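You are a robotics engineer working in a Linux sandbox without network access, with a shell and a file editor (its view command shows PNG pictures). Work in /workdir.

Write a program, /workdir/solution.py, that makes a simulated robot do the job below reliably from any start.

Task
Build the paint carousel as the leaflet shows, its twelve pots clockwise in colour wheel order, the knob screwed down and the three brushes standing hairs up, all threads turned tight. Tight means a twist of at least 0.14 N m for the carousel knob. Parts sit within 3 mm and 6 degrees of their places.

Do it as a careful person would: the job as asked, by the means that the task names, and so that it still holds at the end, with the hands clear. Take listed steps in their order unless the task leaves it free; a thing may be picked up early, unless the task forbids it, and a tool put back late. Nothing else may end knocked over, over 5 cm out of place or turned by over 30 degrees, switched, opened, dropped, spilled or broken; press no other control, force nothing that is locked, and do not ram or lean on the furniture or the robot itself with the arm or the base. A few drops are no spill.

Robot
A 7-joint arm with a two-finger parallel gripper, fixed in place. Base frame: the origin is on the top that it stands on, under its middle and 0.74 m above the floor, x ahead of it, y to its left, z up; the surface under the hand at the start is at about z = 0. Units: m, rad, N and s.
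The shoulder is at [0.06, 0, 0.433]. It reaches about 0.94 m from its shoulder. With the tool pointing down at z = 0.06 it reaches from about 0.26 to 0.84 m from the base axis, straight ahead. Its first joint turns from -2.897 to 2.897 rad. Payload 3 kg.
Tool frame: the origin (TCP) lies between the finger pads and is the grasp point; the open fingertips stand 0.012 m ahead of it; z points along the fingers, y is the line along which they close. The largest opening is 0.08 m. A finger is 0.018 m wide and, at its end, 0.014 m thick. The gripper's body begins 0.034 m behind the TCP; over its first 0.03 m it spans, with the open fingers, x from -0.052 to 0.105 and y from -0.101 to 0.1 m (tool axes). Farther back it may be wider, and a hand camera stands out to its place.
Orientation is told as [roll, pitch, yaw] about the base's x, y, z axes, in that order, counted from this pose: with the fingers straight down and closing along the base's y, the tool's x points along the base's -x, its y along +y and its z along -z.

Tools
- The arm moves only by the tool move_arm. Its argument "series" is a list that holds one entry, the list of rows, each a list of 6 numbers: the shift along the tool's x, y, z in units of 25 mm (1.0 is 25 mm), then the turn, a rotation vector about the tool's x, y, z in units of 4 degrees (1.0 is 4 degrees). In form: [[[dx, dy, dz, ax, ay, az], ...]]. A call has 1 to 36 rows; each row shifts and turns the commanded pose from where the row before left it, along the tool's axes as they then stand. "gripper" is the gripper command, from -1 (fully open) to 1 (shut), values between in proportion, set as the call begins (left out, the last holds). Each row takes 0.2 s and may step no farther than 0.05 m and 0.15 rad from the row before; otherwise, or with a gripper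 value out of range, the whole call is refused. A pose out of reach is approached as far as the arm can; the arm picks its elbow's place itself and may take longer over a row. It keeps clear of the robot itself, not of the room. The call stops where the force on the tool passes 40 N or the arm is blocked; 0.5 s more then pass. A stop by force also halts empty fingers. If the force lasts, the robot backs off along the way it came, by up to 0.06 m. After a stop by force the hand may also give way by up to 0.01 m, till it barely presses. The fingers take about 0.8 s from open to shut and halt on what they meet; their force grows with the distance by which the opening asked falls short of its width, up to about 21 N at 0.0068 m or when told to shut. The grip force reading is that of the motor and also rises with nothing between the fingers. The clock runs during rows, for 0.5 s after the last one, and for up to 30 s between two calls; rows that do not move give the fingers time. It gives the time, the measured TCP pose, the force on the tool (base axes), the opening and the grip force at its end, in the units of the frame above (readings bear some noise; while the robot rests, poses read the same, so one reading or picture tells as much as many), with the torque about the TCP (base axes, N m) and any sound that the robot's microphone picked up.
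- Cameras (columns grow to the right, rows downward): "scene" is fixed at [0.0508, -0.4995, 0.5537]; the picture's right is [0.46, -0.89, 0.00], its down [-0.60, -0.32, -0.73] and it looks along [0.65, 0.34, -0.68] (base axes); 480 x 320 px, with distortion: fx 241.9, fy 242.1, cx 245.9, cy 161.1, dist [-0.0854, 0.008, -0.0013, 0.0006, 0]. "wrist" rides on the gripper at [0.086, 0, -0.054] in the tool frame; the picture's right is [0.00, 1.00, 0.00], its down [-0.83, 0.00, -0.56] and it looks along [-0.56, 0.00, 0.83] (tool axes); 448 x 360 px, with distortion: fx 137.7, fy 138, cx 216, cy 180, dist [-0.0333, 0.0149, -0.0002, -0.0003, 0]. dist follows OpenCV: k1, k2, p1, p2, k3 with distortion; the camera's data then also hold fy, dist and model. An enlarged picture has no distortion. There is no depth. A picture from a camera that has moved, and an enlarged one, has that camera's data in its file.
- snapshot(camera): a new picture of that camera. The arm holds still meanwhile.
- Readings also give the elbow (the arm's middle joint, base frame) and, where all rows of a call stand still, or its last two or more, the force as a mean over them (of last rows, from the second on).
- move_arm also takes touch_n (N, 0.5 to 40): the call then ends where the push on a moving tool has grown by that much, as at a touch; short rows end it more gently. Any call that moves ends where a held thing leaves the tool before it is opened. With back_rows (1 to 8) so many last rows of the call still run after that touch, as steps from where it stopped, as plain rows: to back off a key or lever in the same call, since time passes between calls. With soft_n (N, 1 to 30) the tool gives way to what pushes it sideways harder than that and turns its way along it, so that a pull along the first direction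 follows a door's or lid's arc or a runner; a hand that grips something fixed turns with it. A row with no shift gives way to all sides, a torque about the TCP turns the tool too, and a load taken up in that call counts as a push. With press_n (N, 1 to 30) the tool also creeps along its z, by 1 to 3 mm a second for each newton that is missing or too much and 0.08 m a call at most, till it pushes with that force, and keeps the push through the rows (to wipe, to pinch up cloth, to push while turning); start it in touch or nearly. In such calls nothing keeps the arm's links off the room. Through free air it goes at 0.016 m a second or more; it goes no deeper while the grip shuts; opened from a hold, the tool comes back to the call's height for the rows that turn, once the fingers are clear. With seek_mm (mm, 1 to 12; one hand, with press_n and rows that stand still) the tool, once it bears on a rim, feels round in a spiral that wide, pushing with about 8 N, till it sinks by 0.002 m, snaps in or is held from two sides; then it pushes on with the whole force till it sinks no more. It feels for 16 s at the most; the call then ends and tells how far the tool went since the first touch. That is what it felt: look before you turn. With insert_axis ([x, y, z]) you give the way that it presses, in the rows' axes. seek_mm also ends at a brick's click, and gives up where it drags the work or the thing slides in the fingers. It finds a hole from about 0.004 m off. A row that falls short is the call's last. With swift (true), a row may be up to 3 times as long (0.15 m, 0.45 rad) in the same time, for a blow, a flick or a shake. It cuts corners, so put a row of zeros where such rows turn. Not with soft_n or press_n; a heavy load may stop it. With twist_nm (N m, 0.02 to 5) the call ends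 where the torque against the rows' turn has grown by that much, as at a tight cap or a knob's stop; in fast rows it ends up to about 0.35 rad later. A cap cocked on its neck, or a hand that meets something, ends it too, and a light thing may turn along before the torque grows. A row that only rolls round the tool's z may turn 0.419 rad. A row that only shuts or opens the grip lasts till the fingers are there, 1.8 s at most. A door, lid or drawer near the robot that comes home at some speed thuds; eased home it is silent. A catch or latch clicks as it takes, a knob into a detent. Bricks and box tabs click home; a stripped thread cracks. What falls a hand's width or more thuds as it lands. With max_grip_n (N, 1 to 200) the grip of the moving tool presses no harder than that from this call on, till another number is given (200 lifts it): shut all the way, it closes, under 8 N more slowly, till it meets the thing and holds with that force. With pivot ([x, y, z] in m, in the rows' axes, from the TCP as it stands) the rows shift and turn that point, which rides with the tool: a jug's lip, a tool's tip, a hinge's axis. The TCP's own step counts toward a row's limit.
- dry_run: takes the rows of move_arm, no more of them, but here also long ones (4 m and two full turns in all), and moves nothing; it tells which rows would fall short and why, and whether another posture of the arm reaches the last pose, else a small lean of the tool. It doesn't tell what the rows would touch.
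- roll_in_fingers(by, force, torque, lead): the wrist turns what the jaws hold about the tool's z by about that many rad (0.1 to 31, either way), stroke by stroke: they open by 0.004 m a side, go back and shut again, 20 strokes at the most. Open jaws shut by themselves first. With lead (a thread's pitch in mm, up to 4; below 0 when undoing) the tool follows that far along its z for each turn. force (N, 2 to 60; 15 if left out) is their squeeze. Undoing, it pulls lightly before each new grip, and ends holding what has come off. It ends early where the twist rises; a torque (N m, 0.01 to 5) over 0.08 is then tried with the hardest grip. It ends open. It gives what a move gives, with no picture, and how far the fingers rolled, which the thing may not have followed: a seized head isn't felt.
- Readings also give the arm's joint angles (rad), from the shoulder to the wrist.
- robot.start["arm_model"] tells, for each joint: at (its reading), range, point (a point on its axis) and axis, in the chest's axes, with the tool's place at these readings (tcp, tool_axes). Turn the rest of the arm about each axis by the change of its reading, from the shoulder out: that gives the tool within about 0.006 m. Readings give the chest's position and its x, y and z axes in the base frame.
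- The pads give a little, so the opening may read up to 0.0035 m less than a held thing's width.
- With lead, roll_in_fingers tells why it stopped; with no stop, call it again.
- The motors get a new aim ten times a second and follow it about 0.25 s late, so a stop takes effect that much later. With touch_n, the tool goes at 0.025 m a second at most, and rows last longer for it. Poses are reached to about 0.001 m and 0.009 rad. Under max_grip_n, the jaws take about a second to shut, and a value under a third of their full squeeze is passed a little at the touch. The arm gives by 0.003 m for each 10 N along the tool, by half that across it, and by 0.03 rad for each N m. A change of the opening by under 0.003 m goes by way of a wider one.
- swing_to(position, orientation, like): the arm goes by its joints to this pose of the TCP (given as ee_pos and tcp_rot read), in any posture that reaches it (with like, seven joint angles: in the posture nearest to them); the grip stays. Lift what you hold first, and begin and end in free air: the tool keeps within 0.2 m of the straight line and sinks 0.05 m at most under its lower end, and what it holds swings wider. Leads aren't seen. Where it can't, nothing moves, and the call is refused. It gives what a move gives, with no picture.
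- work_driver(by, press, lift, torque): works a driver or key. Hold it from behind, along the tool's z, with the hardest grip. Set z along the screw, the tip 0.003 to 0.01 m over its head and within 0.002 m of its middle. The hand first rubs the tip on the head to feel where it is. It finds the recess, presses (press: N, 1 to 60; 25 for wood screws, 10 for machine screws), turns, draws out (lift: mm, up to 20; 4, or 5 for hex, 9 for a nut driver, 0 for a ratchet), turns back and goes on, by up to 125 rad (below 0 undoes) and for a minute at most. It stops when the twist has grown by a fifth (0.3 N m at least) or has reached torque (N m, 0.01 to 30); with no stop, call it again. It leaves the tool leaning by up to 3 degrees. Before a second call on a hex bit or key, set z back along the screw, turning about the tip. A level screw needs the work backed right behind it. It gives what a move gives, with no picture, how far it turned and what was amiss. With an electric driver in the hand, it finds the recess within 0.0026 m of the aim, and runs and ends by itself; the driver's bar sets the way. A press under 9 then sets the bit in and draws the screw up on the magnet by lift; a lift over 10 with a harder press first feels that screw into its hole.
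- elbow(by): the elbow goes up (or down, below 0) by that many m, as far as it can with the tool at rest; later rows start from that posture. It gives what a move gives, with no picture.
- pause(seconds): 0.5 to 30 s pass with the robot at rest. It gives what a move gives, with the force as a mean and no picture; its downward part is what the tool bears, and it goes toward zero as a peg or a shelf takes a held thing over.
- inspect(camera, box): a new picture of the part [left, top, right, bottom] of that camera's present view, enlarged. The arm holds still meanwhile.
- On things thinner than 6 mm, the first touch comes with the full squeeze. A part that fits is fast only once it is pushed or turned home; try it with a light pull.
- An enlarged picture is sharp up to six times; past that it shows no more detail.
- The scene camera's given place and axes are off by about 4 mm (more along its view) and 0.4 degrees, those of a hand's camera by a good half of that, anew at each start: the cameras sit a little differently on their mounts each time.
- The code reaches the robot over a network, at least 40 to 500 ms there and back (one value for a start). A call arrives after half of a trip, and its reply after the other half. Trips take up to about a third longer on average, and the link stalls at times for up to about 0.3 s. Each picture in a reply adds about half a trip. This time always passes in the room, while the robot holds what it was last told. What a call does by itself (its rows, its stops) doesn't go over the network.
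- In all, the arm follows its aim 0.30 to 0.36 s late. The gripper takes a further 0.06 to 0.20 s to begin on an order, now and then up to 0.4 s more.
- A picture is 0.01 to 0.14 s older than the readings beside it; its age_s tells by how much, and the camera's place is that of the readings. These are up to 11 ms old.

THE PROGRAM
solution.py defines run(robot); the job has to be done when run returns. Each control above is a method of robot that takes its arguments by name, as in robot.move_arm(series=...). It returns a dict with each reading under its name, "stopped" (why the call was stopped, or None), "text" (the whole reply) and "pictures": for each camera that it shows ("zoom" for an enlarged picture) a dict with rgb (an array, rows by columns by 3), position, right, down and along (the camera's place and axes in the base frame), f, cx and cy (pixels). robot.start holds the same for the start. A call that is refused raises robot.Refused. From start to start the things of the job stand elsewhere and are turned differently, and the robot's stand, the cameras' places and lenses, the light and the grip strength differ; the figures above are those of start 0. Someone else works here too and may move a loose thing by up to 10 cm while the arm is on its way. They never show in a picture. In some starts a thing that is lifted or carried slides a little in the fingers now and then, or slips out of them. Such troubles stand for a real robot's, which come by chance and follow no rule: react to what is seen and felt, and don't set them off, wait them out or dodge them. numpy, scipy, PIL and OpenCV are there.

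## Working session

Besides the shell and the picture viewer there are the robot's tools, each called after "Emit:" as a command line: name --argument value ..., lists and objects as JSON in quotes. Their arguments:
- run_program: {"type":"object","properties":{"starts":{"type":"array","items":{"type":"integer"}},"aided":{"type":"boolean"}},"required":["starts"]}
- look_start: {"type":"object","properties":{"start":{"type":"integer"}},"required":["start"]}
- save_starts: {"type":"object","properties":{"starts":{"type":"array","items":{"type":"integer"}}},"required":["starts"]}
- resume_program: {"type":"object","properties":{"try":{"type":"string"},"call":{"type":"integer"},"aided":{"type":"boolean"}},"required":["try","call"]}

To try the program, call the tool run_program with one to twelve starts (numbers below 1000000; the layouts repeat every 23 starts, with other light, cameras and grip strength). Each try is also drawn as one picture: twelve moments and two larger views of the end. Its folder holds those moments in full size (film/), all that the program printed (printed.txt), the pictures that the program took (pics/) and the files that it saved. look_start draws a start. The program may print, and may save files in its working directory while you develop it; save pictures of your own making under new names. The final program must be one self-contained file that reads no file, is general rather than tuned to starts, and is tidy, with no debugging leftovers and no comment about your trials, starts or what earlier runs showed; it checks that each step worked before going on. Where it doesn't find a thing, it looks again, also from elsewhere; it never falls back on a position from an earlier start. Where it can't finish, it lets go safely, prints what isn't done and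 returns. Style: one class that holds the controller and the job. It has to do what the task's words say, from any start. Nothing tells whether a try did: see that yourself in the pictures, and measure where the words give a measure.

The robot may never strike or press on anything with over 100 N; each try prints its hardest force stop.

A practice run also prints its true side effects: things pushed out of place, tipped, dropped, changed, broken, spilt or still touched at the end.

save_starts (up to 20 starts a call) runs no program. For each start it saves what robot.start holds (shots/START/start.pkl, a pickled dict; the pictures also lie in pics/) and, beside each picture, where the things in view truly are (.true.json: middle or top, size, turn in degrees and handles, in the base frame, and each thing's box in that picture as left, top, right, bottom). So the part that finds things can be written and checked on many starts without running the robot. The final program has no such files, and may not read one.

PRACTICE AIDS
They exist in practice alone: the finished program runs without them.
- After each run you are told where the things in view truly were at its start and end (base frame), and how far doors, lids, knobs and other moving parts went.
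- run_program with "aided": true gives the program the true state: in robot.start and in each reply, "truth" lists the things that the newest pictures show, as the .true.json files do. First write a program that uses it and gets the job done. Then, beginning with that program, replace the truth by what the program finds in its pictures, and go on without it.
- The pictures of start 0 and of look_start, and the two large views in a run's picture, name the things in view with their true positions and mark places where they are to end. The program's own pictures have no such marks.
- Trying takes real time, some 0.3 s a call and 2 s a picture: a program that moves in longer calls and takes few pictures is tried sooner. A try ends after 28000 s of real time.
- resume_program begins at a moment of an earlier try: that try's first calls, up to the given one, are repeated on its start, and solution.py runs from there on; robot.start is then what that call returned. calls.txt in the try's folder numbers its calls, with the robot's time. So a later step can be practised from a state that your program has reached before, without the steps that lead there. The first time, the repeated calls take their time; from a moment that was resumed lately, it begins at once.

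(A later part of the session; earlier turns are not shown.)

View /workdir/runs/047_start220/film.png

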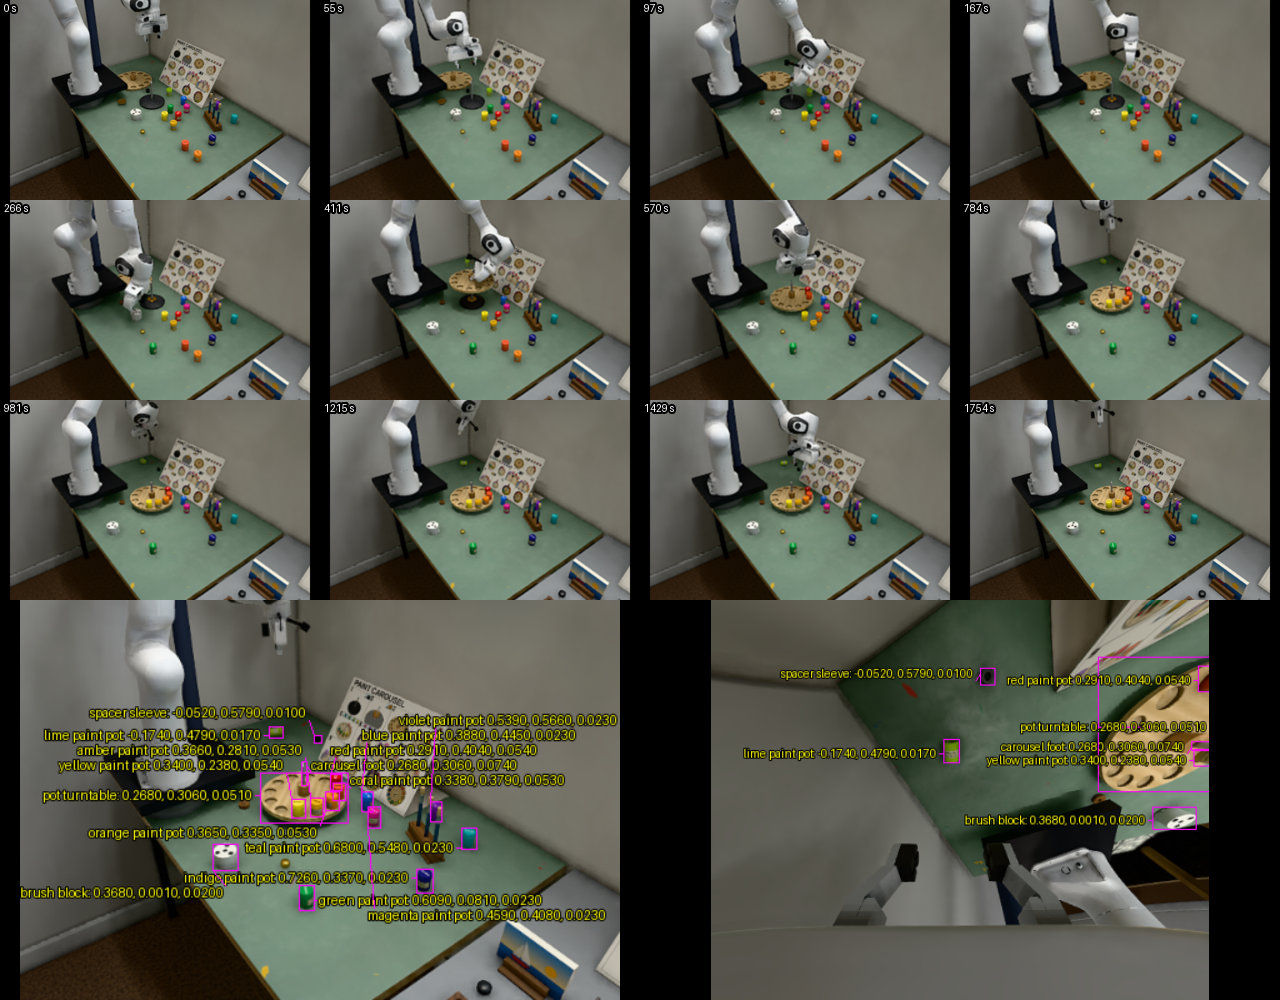

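```bash
cd /workdir; cat src/50_move.py
```

```text
    # ------------------------------------------------------------ moving

    def read(self, reading):
        """Takes in the robot's reply; notices when the held part has left the hand."""
        self.reading = reading
        self.tcp, self.joints = np.array(reading["ee_pos"]), np.array(reading["joint angles"])
        self.axes = Rotation.from_euler("xyz", reading["tcp_rot"]).as_matrix() @ TOOL_DOWN
        about = bearing(self.tcp) - self.joints[4] - self.joints[6]
        yaw = about + wrap(np.arctan2(-self.axes[0, 1], self.axes[1, 1]) - about)
        self.pose = np.r_[self.tcp, yaw, np.arctan2(self.axes[2, 0], -self.axes[2, 2])]
        self.opening = reading["gripper_width"]
        if self.held and self.opening < max(self.held.shape.grip[0], .005):
            part, self.held = self.held, None
            part.state, part.xy, part.z, part.tilt = "lost", self.tcp[:2], 0., 0.
            raise RuntimeError(f"the {part.name} slipped out of the fingers")
        return reading

    def follow(self, poses, **options):
        """Runs the tool through the poses; False if it was stopped."""
        poses = np.vstack([self.line(start, end, .045) for start, end in zip([self.pose, *poses], poses)])
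        for first in range(0, len(poses), 35):
            rows, place, axes = [], self.tcp, self.axes
            for pose in poses[first:first + 35]:
                goal = tool_axes(pose[3], pose[4])
                turn = Rotation.from_matrix(axes.T @ goal).as_rotvec(degrees=True)
                rows.append([float(n) for n in (*((pose[:3] - place) @ axes / .025), *(turn / 4))])
                place, axes = pose[:3], goal
            if self.read(self.robot.move_arm(series=[rows + [[0.] * 6]], **options))["stopped"]:
                return False
            if np.linalg.norm(self.tcp - place) > .012:
                return False
        return True

    @staticmethod
    def line(start, end, step=.025):
        """Poses on the straight way from start (left out) to end."""
        count = max(np.linalg.norm(end[:3] - start[:3]) / step, np.linalg.norm(end[3:] - start[3:]) / .12, 1)
        return np.linspace(start, end, int(np.ceil(count)) + 1)[1:]

    @staticmethod
    def arc(start, end, step=.025, bulge=0.):
        """Poses on a way that curves round the arm's base, bulging outward by so much."""
        polar = [np.r_[np.linalg.norm(pose[:2] - WAIST), bearing(pose), pose[2:]] for pose in (start, end)]
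        change = polar[1] - polar[0]
        length = np.linalg.norm([abs(change[0]) + 3 * abs(bulge), change[1] * max(polar[0][0], polar[1][0]),
                                 change[2]])
        count = int(np.ceil(max(length / step, np.linalg.norm(change[3:]) / .11, 1)))
        way = np.linspace(*polar, count + 1)[1:]
        way[:, 0] += bulge * np.sin(np.linspace(0, np.pi, count + 1)[1:])
        return np.c_[WAIST + way[:, :1] * heading(way[:, 1]), way[:, 2:]]

    def go(self, pose):
        if not self.follow(self.line(self.pose, pose)):
            raise RuntimeError("the arm was held up")

    def feel(self, pose, step=.005, force=4.):
        """Moves slowly and stops at a touch; False if there was one."""
        return self.follow(self.line(self.pose, pose, step), touch_n=force)

    def settle(self, pose):
        """Takes out the arm's small errors at a pose."""
        for _ in range(2):
            if np.linalg.norm(self.tcp - pose[:3]) > .0008:
                self.follow(self.line(self.pose, pose))

    def seek(self):
        """Presses the held part down and feels round till it sinks."""
        self.read(self.robot.move_arm(series=[[[0.] * 6] * 3], press_n=7, seek_mm=3,
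                                      insert_axis=(-self.axes[2]).tolist()))

    def set_jaws(self, opening):
        """Opens the jaws to a width; 0 shuts them hard."""
        command = float(np.clip(1 - 2 * opening / JAW_SPAN, -1, 1))
        self.read(self.robot.move_arm(series=[[[0.] * 6] * 3], gripper=command))

    def swing(self, pose, joints):
        """Goes to a pose in the given posture, by the joints, if that way is clear."""
        way = np.linspace(self.joints, joints, 16)
        tcp, tool, _, _ = self.forward(way)
        if self.hand_gaps(tcp, tool, self.opening, self.load()).min() < .02 or self.arm_gaps(way).min() < .01:
            return False
        turn = Rotation.from_matrix(tool_axes(pose[3], pose[4]) @ TOOL_DOWN).as_euler("xyz")
        try:
            reading = self.robot.swing_to(position=pose[:3].tolist(), orientation=turn.tolist(),
                                          like=joints.tolist())
        except self.robot.Refused:
            return False
        self.read(self.robot.pause(seconds=.5))
        return not reading["stopped"]

    def within_reach(self, poses):
        """As inverse, after shifting the poses that it misses toward the middle of the arm's range."""
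        def solve(poses):
            joints, reached = self.inverse(poses)
            return joints, reached & (self.arm_gaps(joints)[:, :len(STAND_COLUMNS)].min(1) > .01)

        poses = poses.copy()
        joints, reached = solve(poses)
        step = .012 * heading(bearing(poses)) * np.sign(.55 - np.linalg.norm(poses[:, :2] - WAIST, axis=1))[:, None]
        for count in range(1, 12):
            missed = np.flatnonzero(~reached)
            if len(missed):
                shifted = poses[missed] + np.c_[count * step[missed], np.zeros((len(missed), 3))]
                postures, better = solve(shifted)
                poses[missed[better]], joints[missed[better]] = shifted[better], postures[better]
                reached[missed] = better
        return poses, joints, reached

    def plan_travel(self, goal):
        """The lowest safe way to a pose: the legs up, across and down and the posture after the second; or None."""
        load, start = self.load(), self.pose
        local = np.vstack([HAND, finger_points(self.opening)] + ([] if load is None else [load]))
        hang = max(-(local @ tool_axes(0., pose[4]).T)[:, 2].min() for pose in (start, goal))
        far = np.linalg.norm(goal[:2] - start[:2]) > .02 or np.abs(goal[3:] - start[3:]).max() > .1
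        levels = np.arange(.075 + hang if far else min(start[2], goal[2]), .56, .025)

        def roomy(gaps, margin):
            return np.all(gaps >= np.minimum(gaps[[0, -1]].min(0) - .002, margin))

        for margin, bulge in ((.025, 0), (.025, -.06), (.025, .06), (.02, -.15), (.008, 0)):
            for level in levels:
                ends = [np.r_[pose[:2], max(level, pose[2]), pose[3:]] for pose in (start, goal)]
                legs = [self.line(start, ends[0]), self.arc(*ends, bulge=bulge), self.line(ends[1], goal)]
                across = slice(len(legs[0]) - 1, -len(legs[2]))
                if not roomy(self.pose_gaps(np.vstack(legs)[across], self.opening, load), margin):
                    continue
                way, joints, reached = self.within_reach(np.vstack(legs))
                if not reached[across.start + 3 if margin < .01 else 0:].all():
                    continue
                gaps = np.c_[self.pose_gaps(way, self.opening, load), self.arm_gaps(joints)]
                between = np.vstack([start] + [self.line(*pair, .02) for pair in zip([start, *way], [*way, goal])])
                if (gaps[across][-1].min() > MIN_GAP and roomy(gaps[across], margin) and roomy(gaps, margin / 3)
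                        and roomy(self.pose_gaps(between, self.opening, load), margin / 4)):
                    return np.split(way, [across.start + 1, across.stop]), joints[across][-1]
        return None

    def travel(self, goal, route=None):
        """Goes up, across and down to a pose."""
        route = route or self.plan_travel(goal)
        if not route:
            raise RuntimeError("there is no clear way for the arm")
        (up, across, down), posture = route
        if up[-1, 2] > self.tcp[2] + .002 and not self.follow(up):
            raise RuntimeError("the arm was held up")
        arrived = self.follow(across)
        if self.reading["stopped"] and np.linalg.norm(self.reading["ft_force"]) > 10:
            raise RuntimeError("the arm met something on its way")
        arrived &= np.abs(self.pose[3:] - goal[3:]).max() < .04
        if not arrived or np.abs(self.joints - posture).max() > .45:
            if not self.swing(across[-1], posture) and not arrived:
                raise RuntimeError("the arm cannot get there")
        if np.linalg.norm(self.tcp - goal[:3]) > .002 and not self.follow(down):
            raise RuntimeError("the arm was held up")

    def look_down(self, xy, height, lean=.35, back=0., turn=None):
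        """Puts the camera over a place, or back from it, at this height or as near to that as is safe."""
        side = bearing(xy)
        turns = np.arange(-1.75, 3.4, .25)
        wish = self.pose[3] - bearing(self.pose) if turn is None else turn
        yaws = side + turns[np.argsort(np.abs(turns - wish))][:None if turn is None else 5]
        inward = heading(side) * np.sign(.55 - np.linalg.norm(xy - WAIST))
        options = sorted(((rise, shift) for rise in np.arange(0, .55 - height, .04) for shift in (0, .04, .08, .12)),
                         key=lambda option: option[0] + 2 * option[1])
        blocked = 0
        for rise, shift in options:
            camera = np.c_[xy + shift * inward - back * heading(yaws), height + rise + 0 * yaws]
            poses = np.c_[camera - tool_axes(yaws, lean) @ CAMERA, yaws, lean + 0 * yaws]
            ahead = np.arctan2(np.sum((xy - camera[:, :2]) * heading(yaws), 1), min(height - .04, .15) + rise)
            poses = poses[(ahead + lean < .8) & (self.pose_gaps(poses, self.opening, self.load()).min(1) > .025)]
            if len(poses):
                joints, reached = self.inverse(poses)
                poses = poses[reached & (joints[:, 5] > .1) & (self.arm_gaps(joints).min(1) > .025)]
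            for pose in poses[::4] if blocked < 6 else ():
                route = self.plan_travel(pose)
                if route:
                    return self.travel(pose, route)
                blocked += 1
        raise RuntimeError("the camera cannot get a view from above")

    # ------------------------------------------------------------ planning grips

    def way_out(self, pose, opening, load, lift, skip):
        """Poses that lead from a pose up into free air: a lift, maybe a step aside, then up."""
        local = np.vstack([HAND, finger_points(opening)] + ([] if load is None else [load]))
        clear = max(.068 - (local @ tool_axes(0., pose[4]).T)[:, 2].min(), pose[2] + lift + .03)
        asides = [np.zeros(2)] + [distance * heading(pose[3] + k * np.pi / 4)
                                  for distance in (.02, .045, .08, .12) for k in (4, 0, 3, 5, 1, 7, 2, 6)]
        best = None
        for aside in asides:
            for rise in (lift, lift + .02)[:1 + aside.any()]:
                corners = [pose + np.r_[0, 0, rise, 0, 0], pose + np.r_[aside, rise, 0, 0],
                           np.r_[pose[:2] + aside, clear, pose[3:]]]
                above = np.r_[corners[2][:2], max(clear, .26), pose[3:]]
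                way = np.vstack([corners[:1], self.line(corners[0], corners[1], .012),
                                 self.line(corners[1], above, .018)])
                gap = self.pose_gaps(way, opening, load, skip).min()
                if gap > MIN_GAP and (best is None or gap > best[0] + .002):
                    best = gap, corners if aside.any() else corners[2:]
            if best and best[0] > min(.008, self.pose_gaps(pose[None], opening, None, skip).min() - .002):
                break

    def wriggle_out(self, start, opening, load, skip):
        """As way_out, for the tightest places: searches in small shifts and turns, the roomiest first."""
        unit = np.array([.005, .005, .005, .035, .035])
        moves = np.mgrid[-1:2, -1:2, :2, -1:2, -1:2].reshape(5, -1).T
        moves = moves[np.abs(moves).sum(1) <= 2]
        ways, front = {(0,) * 5: [start]}, [(0., (0,) * 5)]
        for _ in range(70):
            parents = [front.pop()[1] for _ in front[:4]]
            children = {child: parent for parent in parents for child in map(tuple, parent + moves)
                        if child not in ways}
            if not children:
                break
            cells = list(children)
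            poses = start + unit * cells
            gaps = self.pose_gaps(poses, opening, load, skip).min(1)
            joints, reached = self.inverse(poses)
            gaps = np.minimum(gaps, self.arm_gaps(joints).min(1)) * reached
            scores = np.minimum(gaps, .02) + .15 * np.linalg.norm(poses[:, :3] - start[:3], axis=1)
            ways.update({cell: ways[children[cell]] + [pose] for cell, pose in zip(cells, poses)})
            front = sorted(front + [(scores[k], cells[k]) for k in np.flatnonzero(gaps > MIN_GAP)])
            best = np.argmax(scores * (gaps > .012))
            if gaps[best] > .012 and self.leads_up([poses[best]], opening, load, skip):
                return ways[cells[best]]
        return None

    def grips(self, part, hold, xy, z, step=.087):
        """The clear poses in which the hand can hold a part at a place, as (cost, pose), best first."""
        side = bearing(xy)
        turns = np.arange(-1.85, 3.5, step) if hold.yaw is None else .8 + wrap(hold.yaw - side - .8)
        poses = grip_poses(part.shape, hold, xy, z, side + turns)
        gaps = self.pose_gaps(poses, hold.opening, skip=[part.name])
        poses, gaps = poses[gaps.min(1) > MIN_GAP], gaps[gaps.min(1) > MIN_GAP]
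        if not len(poses) or abs(poses[0, 4]) > 1.65:
            return []
        joints, reached = self.inverse(poses)
        gaps = np.c_[gaps, self.arm_gaps(joints).min(1)]
        slack = np.minimum(joints - self.model["range"][:, 0], self.model["range"][:, 1] - joints).min(1)
        costs = ((np.maximum(.018 - gaps, 0) / .01)**2).sum(1) + np.maximum(.35 - slack, 0) * 3
        costs += .05 * np.abs(poses[:, 3] - side - self.pose[3] + bearing(self.pose)) + .1 * np.abs(joints[:, 4])
        return [(costs[k], poses[k]) for k in np.argsort(costs) if reached[k] and gaps[k].min() > MIN_GAP]

    def plan_reach(self, part, hold, xy, z):
        """The best way for the hand to take a part from a place, or to leave it there; None if there is none."""
        form, skip = part.shape, [part.name]
        opening, load = hold.opening, self.load_points(part, hold)
        on_post = z > .02 and np.linalg.norm(xy - self.foot.xy) < .025
        lift = POST.top + .012 - z if on_post else max(form.free, .02 * (z > .02))
        for cost, pose in self.grips(part, hold, xy, z)[:12]:
            clear = max(lift, (load @ tool_axes(0., pose[4]).T)[:, 2].max() + .017)
            full = self.way_out(pose, 2 * form.grip[0], load, lift, skip)
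            empty = full and self.way_out(pose, opening, None, clear, skip)
            if (empty and self.leads_up(full, 2 * form.grip[0], load, skip)
                    and self.leads_up(empty, opening, None, skip)):
                return Record(pose=pose, full=full, empty=empty, hold=hold, xy=xy, z=z, cost=cost)
        return None

    def leads_up(self, corners, opening, load, skip):
        """Whether the arm can follow a way out, and go on from its end to a travelling height."""
        onward = self.line(corners[-1], np.r_[corners[-1][:2], max(corners[-1][2], .27), corners[-1][3:]])
        way, joints, reached = self.within_reach(np.vstack([*corners, onward]))
        return (reached.all() and np.allclose(way[:len(corners)], corners) and self.arm_gaps(joints).min() > MIN_GAP
                and self.pose_gaps(way[len(corners):], opening, load, skip).min() > MIN_GAP)

    @staticmethod
    def jaw_opening(part):
        return 2 * part.shape.grip[0] + (.012 if part.kind == "pot" else .016)

    def holds(self, part, leans):
        """The grips on a part as it stands or lies, best first, high enough for the fingertips."""
        form, floor = part.shape, part.z * (part.z > .02)
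        options = [(lean, 0., 0.) for lean in leans]
        if part.tilt:
            options = [(lean, sign * part.tilt, 0.)
                       for sign in (1, -1) for lean in (.85, .72, .45, .25, 0, -.25, -.45, -.55)]
            options.sort(key=lambda option: abs(option[0] - option[1]) + (part.kind == "brush" and option[1] < 0))
        elif part.z == 0 and form.radius < .02:
            spare = (JAW_SPAN - self.jaw_opening(part)) / 2
            options += [(lean, 0., sweep) for lean in leans for sweep in (spare, -spare)]
        for lean, tilt, sweep in options:
            turn, shift = stance(form, np.zeros(2), part.z, tilt)
            point = np.array([0, 0, form.grip[1] if np.cos(tilt) > -.5 else form.height - form.grip[1]])
            height = (shift + turn @ point)[2] - floor
            thin = height < .008
            tip = .012 * np.cos(lean) + .0095 * abs(np.sin(lean)) + (.0008 if thin else .0025)
            rise = max(tip - height, .004 * (abs(tilt) == np.pi / 2))
            if sweep and abs(lean) > .4:
                rise = max(rise, form.height - form.grip[1] + .002)
            hold = Record(offset=point + rise * turn[2], lean=lean - tilt, tilt=tilt, sweep=sweep,
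                          yaw=part.facing + np.pi * (tilt < 0) if 0 < part.tilt < np.pi else None,
                          opening=self.jaw_opening(part) + 2 * abs(sweep))
            x, _, z = self.load_points(part, hold).T
            meets_palm = ((z < -.0335) & (x > -.054) & (x < .0205)).any()
            if not meets_palm and (not thin or abs(lean) < (.5 if tilt else .1)):
                yield hold

    def plan_drop(self, part, hold, xy, z, tilt=0.):
        """The way to leave a part at a place, let go as low as the hand can take it; or None."""
        hold = changed(hold, tilt=tilt, yaw=None, sweep=0., opening=self.jaw_opening(part))
        tips = (finger_points(0) @ tool_axes(0., hold.lean + tilt).T)[:, 2].min()
        lowest = max(z, .001 - tips - grip_poses(part.shape, hold, xy, 0, 0)[0, 2])
        highest = POST.shoulder - .008 if z > .02 and part.kind in SEATS else .01 * (z == 0)
        for height in np.arange(lowest, max(highest, lowest + .001), .004):
            plan = self.plan_reach(part, hold, xy, height)
            if plan:
                plan.cost += (height - z) * (60 if z else 300)
                return plan
        return None

    def plan_rest(self, part, hold, spots):
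        """The way to leave a part at one of these spots: standing if it can be done, else lying."""
        tilts = (np.pi / 2, -np.pi / 2)
        tilts = tilts + (1.2, -1.2) if part.kind == "brush" else (0., .2, -.2, .35, -.35) + tilts
        for tilt in tilts:
            for xy in spots:
                plan = self.plan_drop(part, hold, xy, 0, tilt)
                if plan:
                    plan.cost += 6 * abs(tilt)
                    return plan
        return None

    def plan_move(self, part, leans, plan_leaving):
        """The way to take a part with the grip that also suits its leaving; or None."""
        best = None
        for rank, hold in enumerate(self.holds(part, leans)):
            handicap = 6 + .03 * rank if hold.sweep else .4 * rank
            if best and best[0] < handicap:
                break
            take = self.plan_reach(part, hold, part.xy, part.z)
            leave = take and (best is None or take.cost + handicap < best[0]) and plan_leaving(hold)
            if leave and (best is None or take.cost + leave.cost + handicap < best[0]):
                best = take.cost + leave.cost + handicap, take

    def plan_tight(self, part, plan_leaving):
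        """As plan_move, for a part so hemmed in that the hand has to wriggle in and out."""
        form = part.shape
        grips = [(cost + bool(hold.sweep), pose, hold) for hold in self.holds(part, np.arange(-.6, 1.21, .05))
                 for cost, pose in self.grips(part, hold, part.xy, part.z, .044)[:1]]
        for cost, pose, hold in sorted(grips, key=lambda grip: grip[0])[:10]:
            empty = self.wriggle_out(pose, hold.opening, None, [])
            full = empty and self.wriggle_out(pose + [0, 0, form.free if part.z else .003, 0, 0], 2 * form.grip[0],
                                              self.load_points(part, hold), [part.name])
            if full and plan_leaving(hold):
                return Record(pose=pose, full=full, empty=empty, hold=hold, cost=cost)
        return None

    def free_spots(self, part, near):
        """Places on the table with room for a part and the hand, best first."""
        grid = np.stack(np.meshgrid(*[np.arange(a, b, .02) for a, b in zip(*self.bounds)]), -1).reshape(-1, 2)
        radius, reach = max(part.shape.radius, part.shape.height / 2), np.linalg.norm(grid - WAIST, axis=1)
        grid = grid[self.open_ground(grid) & self.on_table(grid, radius + .06) & (reach > .3) & (reach < .72)
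                    & (np.linalg.norm(grid - self.foot.xy, axis=1) > .21 + radius)]
        column = np.stack([np.c_[grid, np.full(len(grid), z)] for z in (.012, .08)], 1)
        room = self.gaps(column, radius + .06, [part.name]).min(1) + .06
        cost = np.linalg.norm(grid - near, axis=1) - 6 * room
        spots = []
        for xy in grid[np.argsort(cost)][:150]:
            if all(np.linalg.norm(xy - other) > .06 for other in spots):
                spots.append(xy)
        return spots[:6]
```

```bash
cd /workdir; L=runs/047_start220/log.txt; sed -n '1345,1445p' $L | cut -c1-200; echo ......; sed -n '2262,2460p' $L | cut -c1-200 | grep -av "snap\|< \|fit" | head -120
```

```text
          < swing True  
          #425 move_arm t=716 rows=8 {} [-0.1712, 0.5607, 0.0936] F [-0.1, -0.4, -0.3] T [0.01, 0.02, 0.03] w 0.0463 0.1  
        > follow_moves
          #426 inspect [0, 0, 448, 360]
          > find_parts [view] [lime,sleeve] [[-0.3959  0.22  ],[0.2041 0.82  ]] 0.6000
          < find_parts {lime:[-0.1659  0.56  ],sleeve:[-0.0519  0.578 ]}  
        < follow_moves False  
        > measure_part lime
          #427 inspect [168, 145, 266, 223]
          > locate [view] [lime]
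            fit fit_part [ 0.0011 -0.0007  0.     -0.     -0.      0.    ] support 0.93
          < locate lime@[-0.1709  0.5617] z0.0000 t0.00 f2.41 s0.93  
          > locate [view] [lime@[-0.1709  0.5617] z0.0000 t0.00 f2.41 s0.93]
            fit fit_part [ 0.0012  0.      0.     -0.     -0.     -0.    ] support 0.93
          < locate lime@[-0.1709  0.5617] z0.0000 t0.00 f2.52 s0.93  
        #428 move_arm t=718 rows=2 {} [-0.1713, 0.5608, 0.0938] F [0.3, -0.5, 0.2] T [-0.01, -0.01, 0.01] w 0.0463 0.0  
        #429 move_arm t=719 rows=2 {} [-0.1716, 0.5623, 0.0929] F [0.5, 0.2, 0.2] T [0.02, -0.01, 0.02] w 0.0463 0.1  
        #430 move_arm t=722 rows=7 {touch_n:4.0000} [-0.171, 0.5617, 0.0371] F [0.1, 0.3, 0.2] T [0.0, 0.03, -0.01] w 0.0463 0.1  
        #431 move_arm t=724 rows=2 {} [-0.1711, 0.5617, 0.0381] F [-0.6, 0.0, -0.7] T [0.03, -0.02, -0.01] w 0.0463 0.1  
        #432 move_arm t=725 rows=3 {gripper:1.0000} [-0.1711, 0.5617, 0.0382] F [0.03, -0.02, 0.17] T [0.01, 0.0, -0.01] w 0.033 38.3  
        > learn_hold True
          #433 inspect [151, 176, 281, 280]
          fit search_hold [ 0.0012 -0.      0.0382  0.005 ] support 0.93
          fit search_hold [ 0.0012 -0.      0.0382  0.005 ] support 0.93
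          fit search_hold [ 0.0011 -0.      0.0382  0.005 ] support 0.96
          fit search_hold [ 0.0011 -0.      0.0382  0.005 ] support 0.96
          fit search_hold [ 0.0011 -0.      0.0382  0.005 ] support 0.93
        < learn_hold  hold([ 0.0011 -0.      0.0382] 0.005) 
        #434 move_arm t=727 rows=3 {} [-0.1699, 0.5614, 0.0455] F [-0.4, 0.3, -0.8] T [0.0, -0.03, 0.02] w 0.033 37.5  
        #435 move_arm t=729 rows=4 {} [-0.1711, 0.5627, 0.1062] F [-0.2, -1.4, -0.4] T [0.02, 0.0, 0.01] w 0.0 0.1  
      ! take RuntimeError('the lime slipped out of the fingers')
    ! mount RuntimeError('the lime slipped out of the fingers')
  ! step RuntimeError('the lime slipped out of the fingers')
  > recover
    #436 move_arm t=730 rows=2 {} [-0.1712, 0.5627, 0.1062] F [-0.3, -0.5, 0.4] T [0.01, 0.04, 0.02] w 0.0 25.1 STOP stopped in row 2: the held thing left the tool; the commande {'stopped in row 2': '
  ! recover RuntimeError('the arm was held up')
  > recover
    #437 move_arm t=731 rows=2 {} [-0.1711, 0.5627, 0.1061] F [0.4, -0.5, 1.0] T [0.0, -0.03, 0.02] w 0.0 25.5  
    > measure_post
      > look_down [0.2684 0.3067] 0.3000
        > travel [0.2589 0.3683 0.2198 1.7241 0.35  ] [[arr(7, 5),arr(23, 5),[[0.2589 0.3683 0.2422 1.7241 0.35  ]
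 [0.2589 0.3683 0.2198 1.7241 0.35  ]]],[ 1.1412  0.049  -0.0003  2.4502 -0.2341  0.9514 -0.4173]]
          #438 move_arm t=733 rows=8 {} [-0.1707, 0.5604, 0.2632] F [0.8, 0.3, 0.3] T [-0.01, 0.01, 0.0] w 0.0 24.9  
          #439 move_arm t=739 rows=24 {} [0.2577, 0.37, 0.2678] F [-0.6, 0.4, -0.6] T [0.05, 0.0, -0.02] w 0.0 24.9  
          #440 move_arm t=740 rows=3 {} [0.2584, 0.3682, 0.2199] F [0.2, 0.2, -0.8] T [0.03, -0.02, 0.02] w 0.0 24.7  
      > follow_moves
        #441 inspect [0, 0, 448, 360]
        > find_parts [view] [5] [[-0.0316  0.0081],[0.5684 0.6081]] 0.6000
        < find_parts {blue:[0.3884 0.4441],violet:[0.5384 0.5641],magenta:[0.4564 0.4061],knob:[0.4644 0.1201]}  
      < follow_moves False  
      #442 inspect [179, 115, 253, 175]
      fit sight_post [0.268  0.3067] support 0.90
    < measure_post  [0.268  0.3067] 
    > read_wheel
      > look_down [0.268  0.3067] 0.3000
        > travel [0.2585 0.3682 0.2198 1.7248 0.35  ] [[[[0.2584 0.3682 0.2199 1.7307 0.351 ]],[[0.2585 0.3682 0.2198 1.7248 0.35  ]],[[0.2585 0.3682 0.2198 1.7248 0.35  ]]],[ 1.136   0.1538 -0.0011  
          #443 move_arm t=742 rows=2 {} [0.2592, 0.3693, 0.2193] F [-0.4, 0.7, 0.2] T [0.02, 0.03, -0.01] w 0.0 25.1  
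      #444 inspect [114, 62, 320, 227]
      fit read_wheel [0.2687 0.3068 1.335 ] support 0.64
    < read_wheel  p0 [0.2921 0.404 ] centre [0.2687 0.3068] 
  > step lime lost
    > find lime
      > look_down [-0.1711  0.5627] 0.3300 0.3500 0.0000 None
        > travel [-0.1712  0.5004  0.2498  4.7105  0.35  ] [[[[0.2592 0.3693 0.2193 1.7217 0.349 ]],arr(28, 5),[[-0.1712  0.5004  0.2498  4.7105  0.35  ]]],[ 1.9737  0.2349 -0.0095  2.393  -0.6098  0.
          #445 move_arm t=750 rows=29 {} [-0.1703, 0.4992, 0.2504] F [0.2, -0.1, -0.4] T [0.0, -0.02, -0.01] w 0.0 25.1  
      #446 inspect [0, 0, 448, 360]
      #447 inspect [122, 70, 309, 220]
      > blobs [view,view] lime 0.0171 [[-0.352 -0.12 ],[0.908 0.72 ]]
      < blobs [rec]  
      > examine lime [-0.2239  0.5588]
        > look_down [-0.2239  0.5588] 0.1897 0.3500 0
          > travel [-0.1524  0.5552  0.1095  0.5409  0.35  ] [[[[-0.1703  0.4992  0.2504  4.7112  0.352 ]],arr(38, 5),[[-0.1524  0.5552  0.1095  0.5409  0.35  ]]],[1.8708 0.7194 0.0109 1.9058 0.5495 0
            #448 move_arm t=766 rows=36 {} [-0.1556, 0.5475, 0.1239] F [0.6, 0.0, -0.1] T [0.0, 0.0, 0.0] w 0.0 24.7  
            #449 move_arm t=768 rows=5 {} [-0.1513, 0.5559, 0.1094] F [-0.2, -0.1, 0.8] T [0.0, 0.02, 0.01] w 0.0 25.3  
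        < look_down   cpu 7.9
        #450 inspect [192, 101, 305, 192]
        > blobs [view] lime 0.0171 [[-0.2765  0.5062],[-0.1713  0.6114]] 0.0010
        < blobs [rec]  
        > look_down [-0.2236  0.5593] 0.1897 0 0.1100
          > travel [-0.1818  0.5272  0.2957  3.2901  0.    ] [[arr(9, 5),arr(26, 5),[[-0.1818  0.5272  0.2957  3.2901  0.    ]]],[ 2.0011  0.2347 -0.      2.0809 -0.0001  0.8261 -1.2891]]
            #451 move_arm t=772 rows=10 {} [-0.1509, 0.5569, 0.314] F [0.5, -0.1, 0.1] T [-0.02, 0.03, 0.01] w 0.0 25.1  
            #452 move_arm t=778 rows=27 {} [-0.1823, 0.5262, 0.3149] F [-0.9, 0.3, 0.5] T [-0.01, -0.03, -0.03] w 0.0 25.0  
            #453 move_arm t=779 rows=2 {} [-0.1827, 0.5269, 0.2954] F [-0.2, 0.0, 0.1] T [0.0, -0.04, -0.02] w 0.0 24.9  
        #454 inspect [163, 115, 238, 175]
        > locate [view,view] [25] 0.0120 True
          fit fit_part [-0.0006 -0.0006  0.001  -0.0044  0.0053  0.0343] support 0.71
          fit fit_part [ 0.0003 -0.001   0.0024 -0.0042  0.0136  0.0289] support 0.56
          fit fit_part [ 0.0006 -0.0003  0.0005  0.0008 -0.0009 -0.1456] support 0.40
          fit fit_part [ 0.0003  0.0003  0.0026 -0.0028  0.0094 -0.1992] support 0.54
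          fit fit_part [-0.0001  0.0001 -0.0008  0.0003 -0.0038  0.0875] support 0.28
          fit fit_part [-0.0005 -0.0002  0.0007 -0.0028 -0.0318  0.0384] support 0.25
        < locate lime@[-0.2218  0.5587] z0.0000 t1.57 f-3.06 s0.71  
        > look_down [-0.2218  0.5587] 0.1700 0 0.1100 -1.9597
        ! look_down RuntimeError('the camera cannot get a view from above')
      ! examine RuntimeError('the camera cannot get a view from above')
      > look_down [-0.1711  0.5627] 0.3300 0.0000 0.1200 2.5000
        > travel [-0.1474  0.5586  0.276   4.4605  0.    ] [[[[-0.1827  0.5269  0.2954  3.2902 -0.004 ]],arr(11, 5),[[-0.1474  0.5586  0.276   4.4605  0.    ]]],[ 1.9266  0.339  -0.      2.0398 -0.000
          #455 move_arm t=784 rows=12 {} [-0.1472, 0.5589, 0.2754] F [0.0, 0.2, 0.0] T [0.0, -0.01, -0.02] w 0.0 25.0  
      #456 inspect [0, 0, 448, 360]
      #457 inspect [110, 55, 301, 209]
      > blobs [view,view] lime 0.0171 [[-0.352 -0.12 ],[0.908 0.72 ]]
......
  > recover
    > measure_post
      > look_down [0.2682 0.3065] 0.3000
        > travel [0.2587 0.3681 0.2198 1.7242 0.35  ] [[[[-0.151   0.495   0.2155  2.752   0.004 ]],arr(20, 5),[[0.2587 0.3681 0.2198 1.7242 0.35  ]]],[ 1.1355  0.1537 -0.0011  2.4611 -0.2593  0.8384 
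          #805 move_arm t=1426 rows=21 {} [0.2587, 0.3695, 0.2166] F [-0.5, 0.6, 0.7] T [0.04, -0.01, -0.03] w 0.0464 0.1  
          #806 move_arm t=1428 rows=2 {} [0.2587, 0.3679, 0.2209] F [0.4, 1.0, -0.1] T [0.01, -0.02, 0.0] w 0.0464 0.2  
      > follow_moves
        #807 inspect [0, 0, 448, 360]
        > find_parts [view] [5] [[-0.0318  0.0073],[0.5682 0.6073]] 0.6000
      #808 inspect [179, 115, 253, 175]
    > read_wheel
      > look_down [0.2681 0.3068] 0.3000
        > travel [0.2586 0.3683 0.2198 1.7247 0.35  ] [[[[0.2587 0.3679 0.2209 1.7217 0.344 ]],[[0.2586 0.3683 0.2198 1.7247 0.35  ]],[[0.2586 0.3683 0.2198 1.7247 0.35  ]]],[ 1.136   0.1541 -0.0011  
          #809 move_arm t=1430 rows=2 {} [0.2586, 0.3682, 0.2198] F [0.3, 0.1, -0.7] T [0.03, 0.0, 0.06] w 0.0464 0.0  
      #810 inspect [114, 64, 318, 228]
  > step lime loose
    > mount lime
      > place_for lime
        > free_pocket lime
      > move_aside lime
        > take lime fn
          > plan_move lime [14] fn
          #811 move_arm t=1443 rows=3 {gripper:-0.1500} [0.2586, 0.3682, 0.2198] F [-0.15, 0.02, 0.07] T [-0.03, 0.0, 0.01] w 0.0464 0.0  
          > travel [-0.194   0.5264  0.082   4.4293 -0.25  ]
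            #812 move_arm t=1444 rows=2 {} [0.2585, 0.3682, 0.24] F [0.2, 0.0, -0.1] T [0.01, -0.02, -0.03] w 0.0464 0.1  
            #813 move_arm t=1451 rows=27 {} [-0.1954, 0.5242, 0.2412] F [-0.2, -0.6, 0.6] T [0.04, -0.03, 0.0] w 0.0464 0.1  
            #814 move_arm t=1454 rows=11 {} [-0.1946, 0.5266, 0.0856] F [-0.6, -0.6, 0.2] T [0.02, -0.01, -0.02] w 0.0464 0.0  
          > follow_moves
            #815 inspect [0, 0, 448, 360]
            > find_parts [view] [sleeve] [[-0.4677  0.3203],[0.1323 0.9203]] 0.6000
          > measure_part lime
            #816 inspect [156, 105, 279, 204]
            > locate [view] [lime]
            > locate [view] [lime@[-0.1898  0.541 ] z0.0000 t1.57 f-1.85 s0.72]
          #817 move_arm t=1456 rows=2 {} [-0.1933, 0.5269, 0.0814] F [-0.4, -0.6, 0.0] T [0.01, 0.01, -0.02] w 0.0464 0.0  
          #818 move_arm t=1457 rows=2 {} [-0.1935, 0.5267, 0.0814] F [1.0, 1.6, 0.2] T [0.01, 0.0, 0.01] w 0.0464 0.2  
          #819 move_arm t=1460 rows=8 {touch_n:4.0000} [-0.1937, 0.5252, 0.0199] F [-0.8, -0.1, -0.4] T [-0.06, 0.0, -0.02] w 0.0464 0.0  
          #820 move_arm t=1462 rows=2 {} [-0.1941, 0.5274, 0.0202] F [-0.6, 0.9, -0.2] T [0.0, 0.04, 0.0] w 0.0464 0.0  
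          #821 move_arm t=1463 rows=2 {} [-0.1935, 0.5274, 0.0207] F [-0.1, -0.7, 0.3] T [0.0, -0.01, -0.01] w 0.0464 0.1  
          #822 move_arm t=1464 rows=3 {gripper:1.0000} [-0.1936, 0.5274, 0.0208] F [0.13, -0.03, -0.05] T [0.01, -0.02, 0.0] w 0.033 37.5  
          > learn_hold True
            #823 inspect [144, 166, 288, 282]
          #824 move_arm t=1466 rows=3 {} [-0.1944, 0.5262, 0.0295] F [-0.4, 0.2, -1.4] T [0.01, 0.0, 0.01] w 0.033 37.9  
          #825 move_arm t=1468 rows=4 {} [-0.1943, 0.5256, 0.0896] F [0.1, -0.2, -0.3] T [-0.01, 0.0, 0.01] w 0.033 37.6  
        > put_down [6]
          > bring fn
            > travel [-0.1667  0.494   0.0888  1.215  -0.255 ]
              #826 move_arm t=1494 rows=8 {} [-0.1822, 0.5038, 0.1974] F [0.2, 0.7, 0.3] T [-0.02, 0.01, 0.0] w 0.033 37.8  
              #827 move_arm t=1501 rows=31 {} [-0.168, 0.4957, 0.1932] F [0.4, -0.3, -0.4] T [0.0, 0.01, 0.0] w 0.033 37.9  
              #828 move_arm t=1504 rows=6 {} [-0.1678, 0.4939, 0.0896] F [0.3, 0.0, -0.1] T [-0.01, 0.0, -0.03] w 0.0 29.0 STOP stopped in row 6: the held thing left the tool; the commande {'stopped i
            ! travel RuntimeError('the lime slipped out of the fingers')
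          ! bring RuntimeError('the lime slipped out of the fingers')
        ! put_down RuntimeError('the lime slipped out of the fingers')
      ! move_aside RuntimeError('the lime slipped out of the fingers')
    ! mount RuntimeError('the lime slipped out of the fingers')
  ! step RuntimeError('the lime slipped out of the fingers')
  > recover
    > measure_post
      > look_down [0.2681 0.3068] 0.3000
        > travel [0.3288 0.3207 0.2198 0.2247 0.35  ] [[[[-0.1678  0.4939  0.1145  1.2125 -0.254 ]],arr(26, 5),[[0.3288 0.3207 0.2198 0.2247 0.35  ]]],[0.8137 0.1539 0.0011 2.4608 0.2593 0.8383 0.3859
          #829 move_arm t=1506 rows=2 {} [-0.1674, 0.4951, 0.1152] F [-0.2, 0.2, -1.0] T [-0.02, -0.02, 0.03] w 0.0 28.5  
          #830 move_arm t=1512 rows=27 {} [0.3289, 0.3182, 0.2201] F [0.4, 0.0, -0.8] T [0.02, 0.01, 0.01] w 0.0 28.9  
          #831 move_arm t=1513 rows=2 {} [0.3286, 0.3212, 0.2199] F [0.6, 0.4, 0.2] T [-0.01, -0.01, 0.0] w 0.0 28.7  
      > follow_moves
        #832 inspect [0, 0, 448, 360]
        > find_parts [view] [5] [[-0.0311  0.0086],[0.5689 0.6086]] 0.6000
      #833 inspect [178, 116, 253, 176]
    > read_wheel
      > look_down [0.2684 0.3067] 0.3000
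        > travel [0.3291 0.3205 0.2198 0.2239 0.35  ] [[[[0.3286 0.3212 0.2199 0.2187 0.354 ]],[[0.3291 0.3205 0.2198 0.2239 0.35  ]],[[0.3291 0.3205 0.2198 0.2239 0.35  ]]],[0.8129 0.1541 0.0011 2.46
          #834 move_arm t=1515 rows=2 {} [0.329, 0.3204, 0.2198] F [-0.1, -0.5, -1.5] T [0.0, -0.01, -0.01] w 0.0 28.4  
      #835 inspect [114, 62, 319, 227]
  > step lime lost
    > find lime
      > look_down [-0.1678  0.4939] 0.3300 0.3500 0.0000 None
        > travel [-0.1343  0.5464  0.2498  1.0029  0.35  ] [[[[0.329  0.3204 0.2198 0.2257 0.346 ]],arr(26, 5),[[-0.1343  0.5464  0.2498  1.0029  0.35  ]]],[1.8413 0.4519 0.0029 1.9042 0.2986 1.0441 0
          #836 move_arm t=1522 rows=27 {} [-0.1377, 0.5456, 0.249] F [0.8, -0.5, 0.2] T [0.01, -0.03, -0.01] w 0.0 28.7  
          #837 move_arm t=1523 rows=2 {} [-0.1339, 0.5468, 0.25] F [0.0, -0.2, -1.3] T [-0.03, 0.03, 0.01] w 0.0 29.0  
      #838 inspect [0, 0, 448, 360]
      #839 inspect [121, 69, 309, 220]
      > blobs [view,view] lime 0.0171 [[-0.352 -0.12 ],[0.908 0.72 ]]
      > examine lime [-0.1755  0.4788]
        > look_down [-0.1755  0.4788] 0.1897 0.3500 0
          > travel [-0.1434  0.5321  0.1095  1.028   0.35  ] [[[[-0.1339  0.5468  0.25    1.0026  0.349 ]],arr(6, 5),[[-0.1434  0.5321  0.1095  1.028   0.35  ]]],[1.8744 0.7099 0.0067 1.9011 0.3618 0.
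            #840 move_arm t=1526 rows=7 {} [-0.1403, 0.5316, 0.1096] F [0.6, -0.7, -0.1] T [0.0, -0.01, 0.0] w 0.0 28.4  
            #841 move_arm t=1527 rows=2 {} [-0.1433, 0.5327, 0.1098] F [-1.0, -0.6, -0.3] T [0.04, -0.02, 0.01] w 0.0 28.9  
        #842 inspect [160, 100, 271, 189]
        > blobs [view] lime 0.0171 [[-0.2281  0.4262],[-0.1229  0.5314]] 0.0010
        > look_down [-0.1759  0.4799] 0.1897 0 0.1100
          > travel [-0.1535  0.4714  0.2157  2.7777  0.    ] [[arr(6, 5),arr(17, 5),[[-0.1535  0.4714  0.2157  2.7777  0.    ]]],[ 1.9963  0.2231 -0.      2.34   -0.0001  0.5786 -0.7814]]
            #843 move_arm t=1530 rows=7 {} [-0.1424, 0.5324, 0.2396] F [-0.3, 0.4, -0.3] T [-0.03, 0.02, 0.03] w 0.0 29.2  
            #844 move_arm t=1534 rows=18 {} [-0.1543, 0.4708, 0.2397] F [-0.3, -0.2, 0.1] T [-0.01, -0.03, -0.04] w 0.0 28.8  
            > swing [-0.1535  0.4714  0.2395  2.7777  0.    ] [ 1.9963  0.2231 -0.      2.34   -0.0001  0.5786 -0.7814]
              #845 swing_to t=1536 rows=  [-0.1534, 0.4714, 0.2389] F [-0.1, -0.3, 0.0] T [0.0, -0.07, 0.03] w 0.0 28.8  
              #846 pause t=1537 rows= {seconds:0.5000} [-0.1534, 0.4714, 0.2389] F [-0.2, 0.07, -0.13] T [0.01, 0.03, -0.01] w 0.0 28.8  
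            #847 move_arm t=1539 rows=2 {} [-0.154, 0.4712, 0.2166] F [0.2, 0.2, 0.0] T [0.0, 0.0, 0.02] w 0.0 29.0  
        #848 inspect [179, 124, 253, 184]
        > locate [view,view] [25] 0.0120 True
        > look_down [-0.1764  0.4797] 0.1700 0 0.1100 2.3203
          > travel [-0.1612  0.4983  0.236   4.0287  0.    ] [[[[-0.154   0.4712  0.2166  2.771   0.002 ]],arr(12, 5),[[-0.1612  0.4983  0.236   4.0287  0.    ]]],[ 1.9889  0.294  -0.      2.2413 -0.0
            #849 move_arm t=1544 rows=13 {} [-0.1604, 0.4986, 0.2355] F [0.0, 0.5, 0.1] T [0.03, -0.02, -0.02] w 0.0 28.8  
        #850 inspect [178, 120, 253, 180]
        > is_overturned view lime
  > step lime loose
    > mount lime
      > place_for lime
        > free_pocket lime
      > move_aside lime
        > take lime fn
          > plan_move lime [14] fn
          #851 move_arm t=1547 rows=3 {gripper:-0.1500} [-0.1605, 0.4986, 0.2356] F [0.03, 0.08, -0.09] T [-0.01, -0.01, -0.03] w 0.046 0.2  
          > travel [-0.171   0.4937  0.0832  4.349  -0.55  ]
            #852 move_arm t=1549 rows=2 {} [-0.1607, 0.4989, 0.2404] F [0.8, -0.9, 0.0] T [0.01, 0.02, 0.02] w 0.046 0.0  
            #853 move_arm t=1551 rows=7 {} [-0.1703, 0.4936, 0.24] F [-1.1, -0.3, -0.3] T [0.0, -0.03, 0.01] w 0.046 0.1  
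            #854 move_arm t=1554 rows=8 {} [-0.1714, 0.4923, 0.0821] F [0.5, -0.5, -0.1] T [0.03, 0.01, -0.03] w 0.046 0.1  
          > follow_moves
            #855 inspect [0, 0, 448, 360]
            > find_parts [view] [sleeve] [[-0.4351  0.2884],[0.1649 0.8884]] 0.6000
          > measure_part lime
            #856 inspect [160, 116, 272, 206]
```

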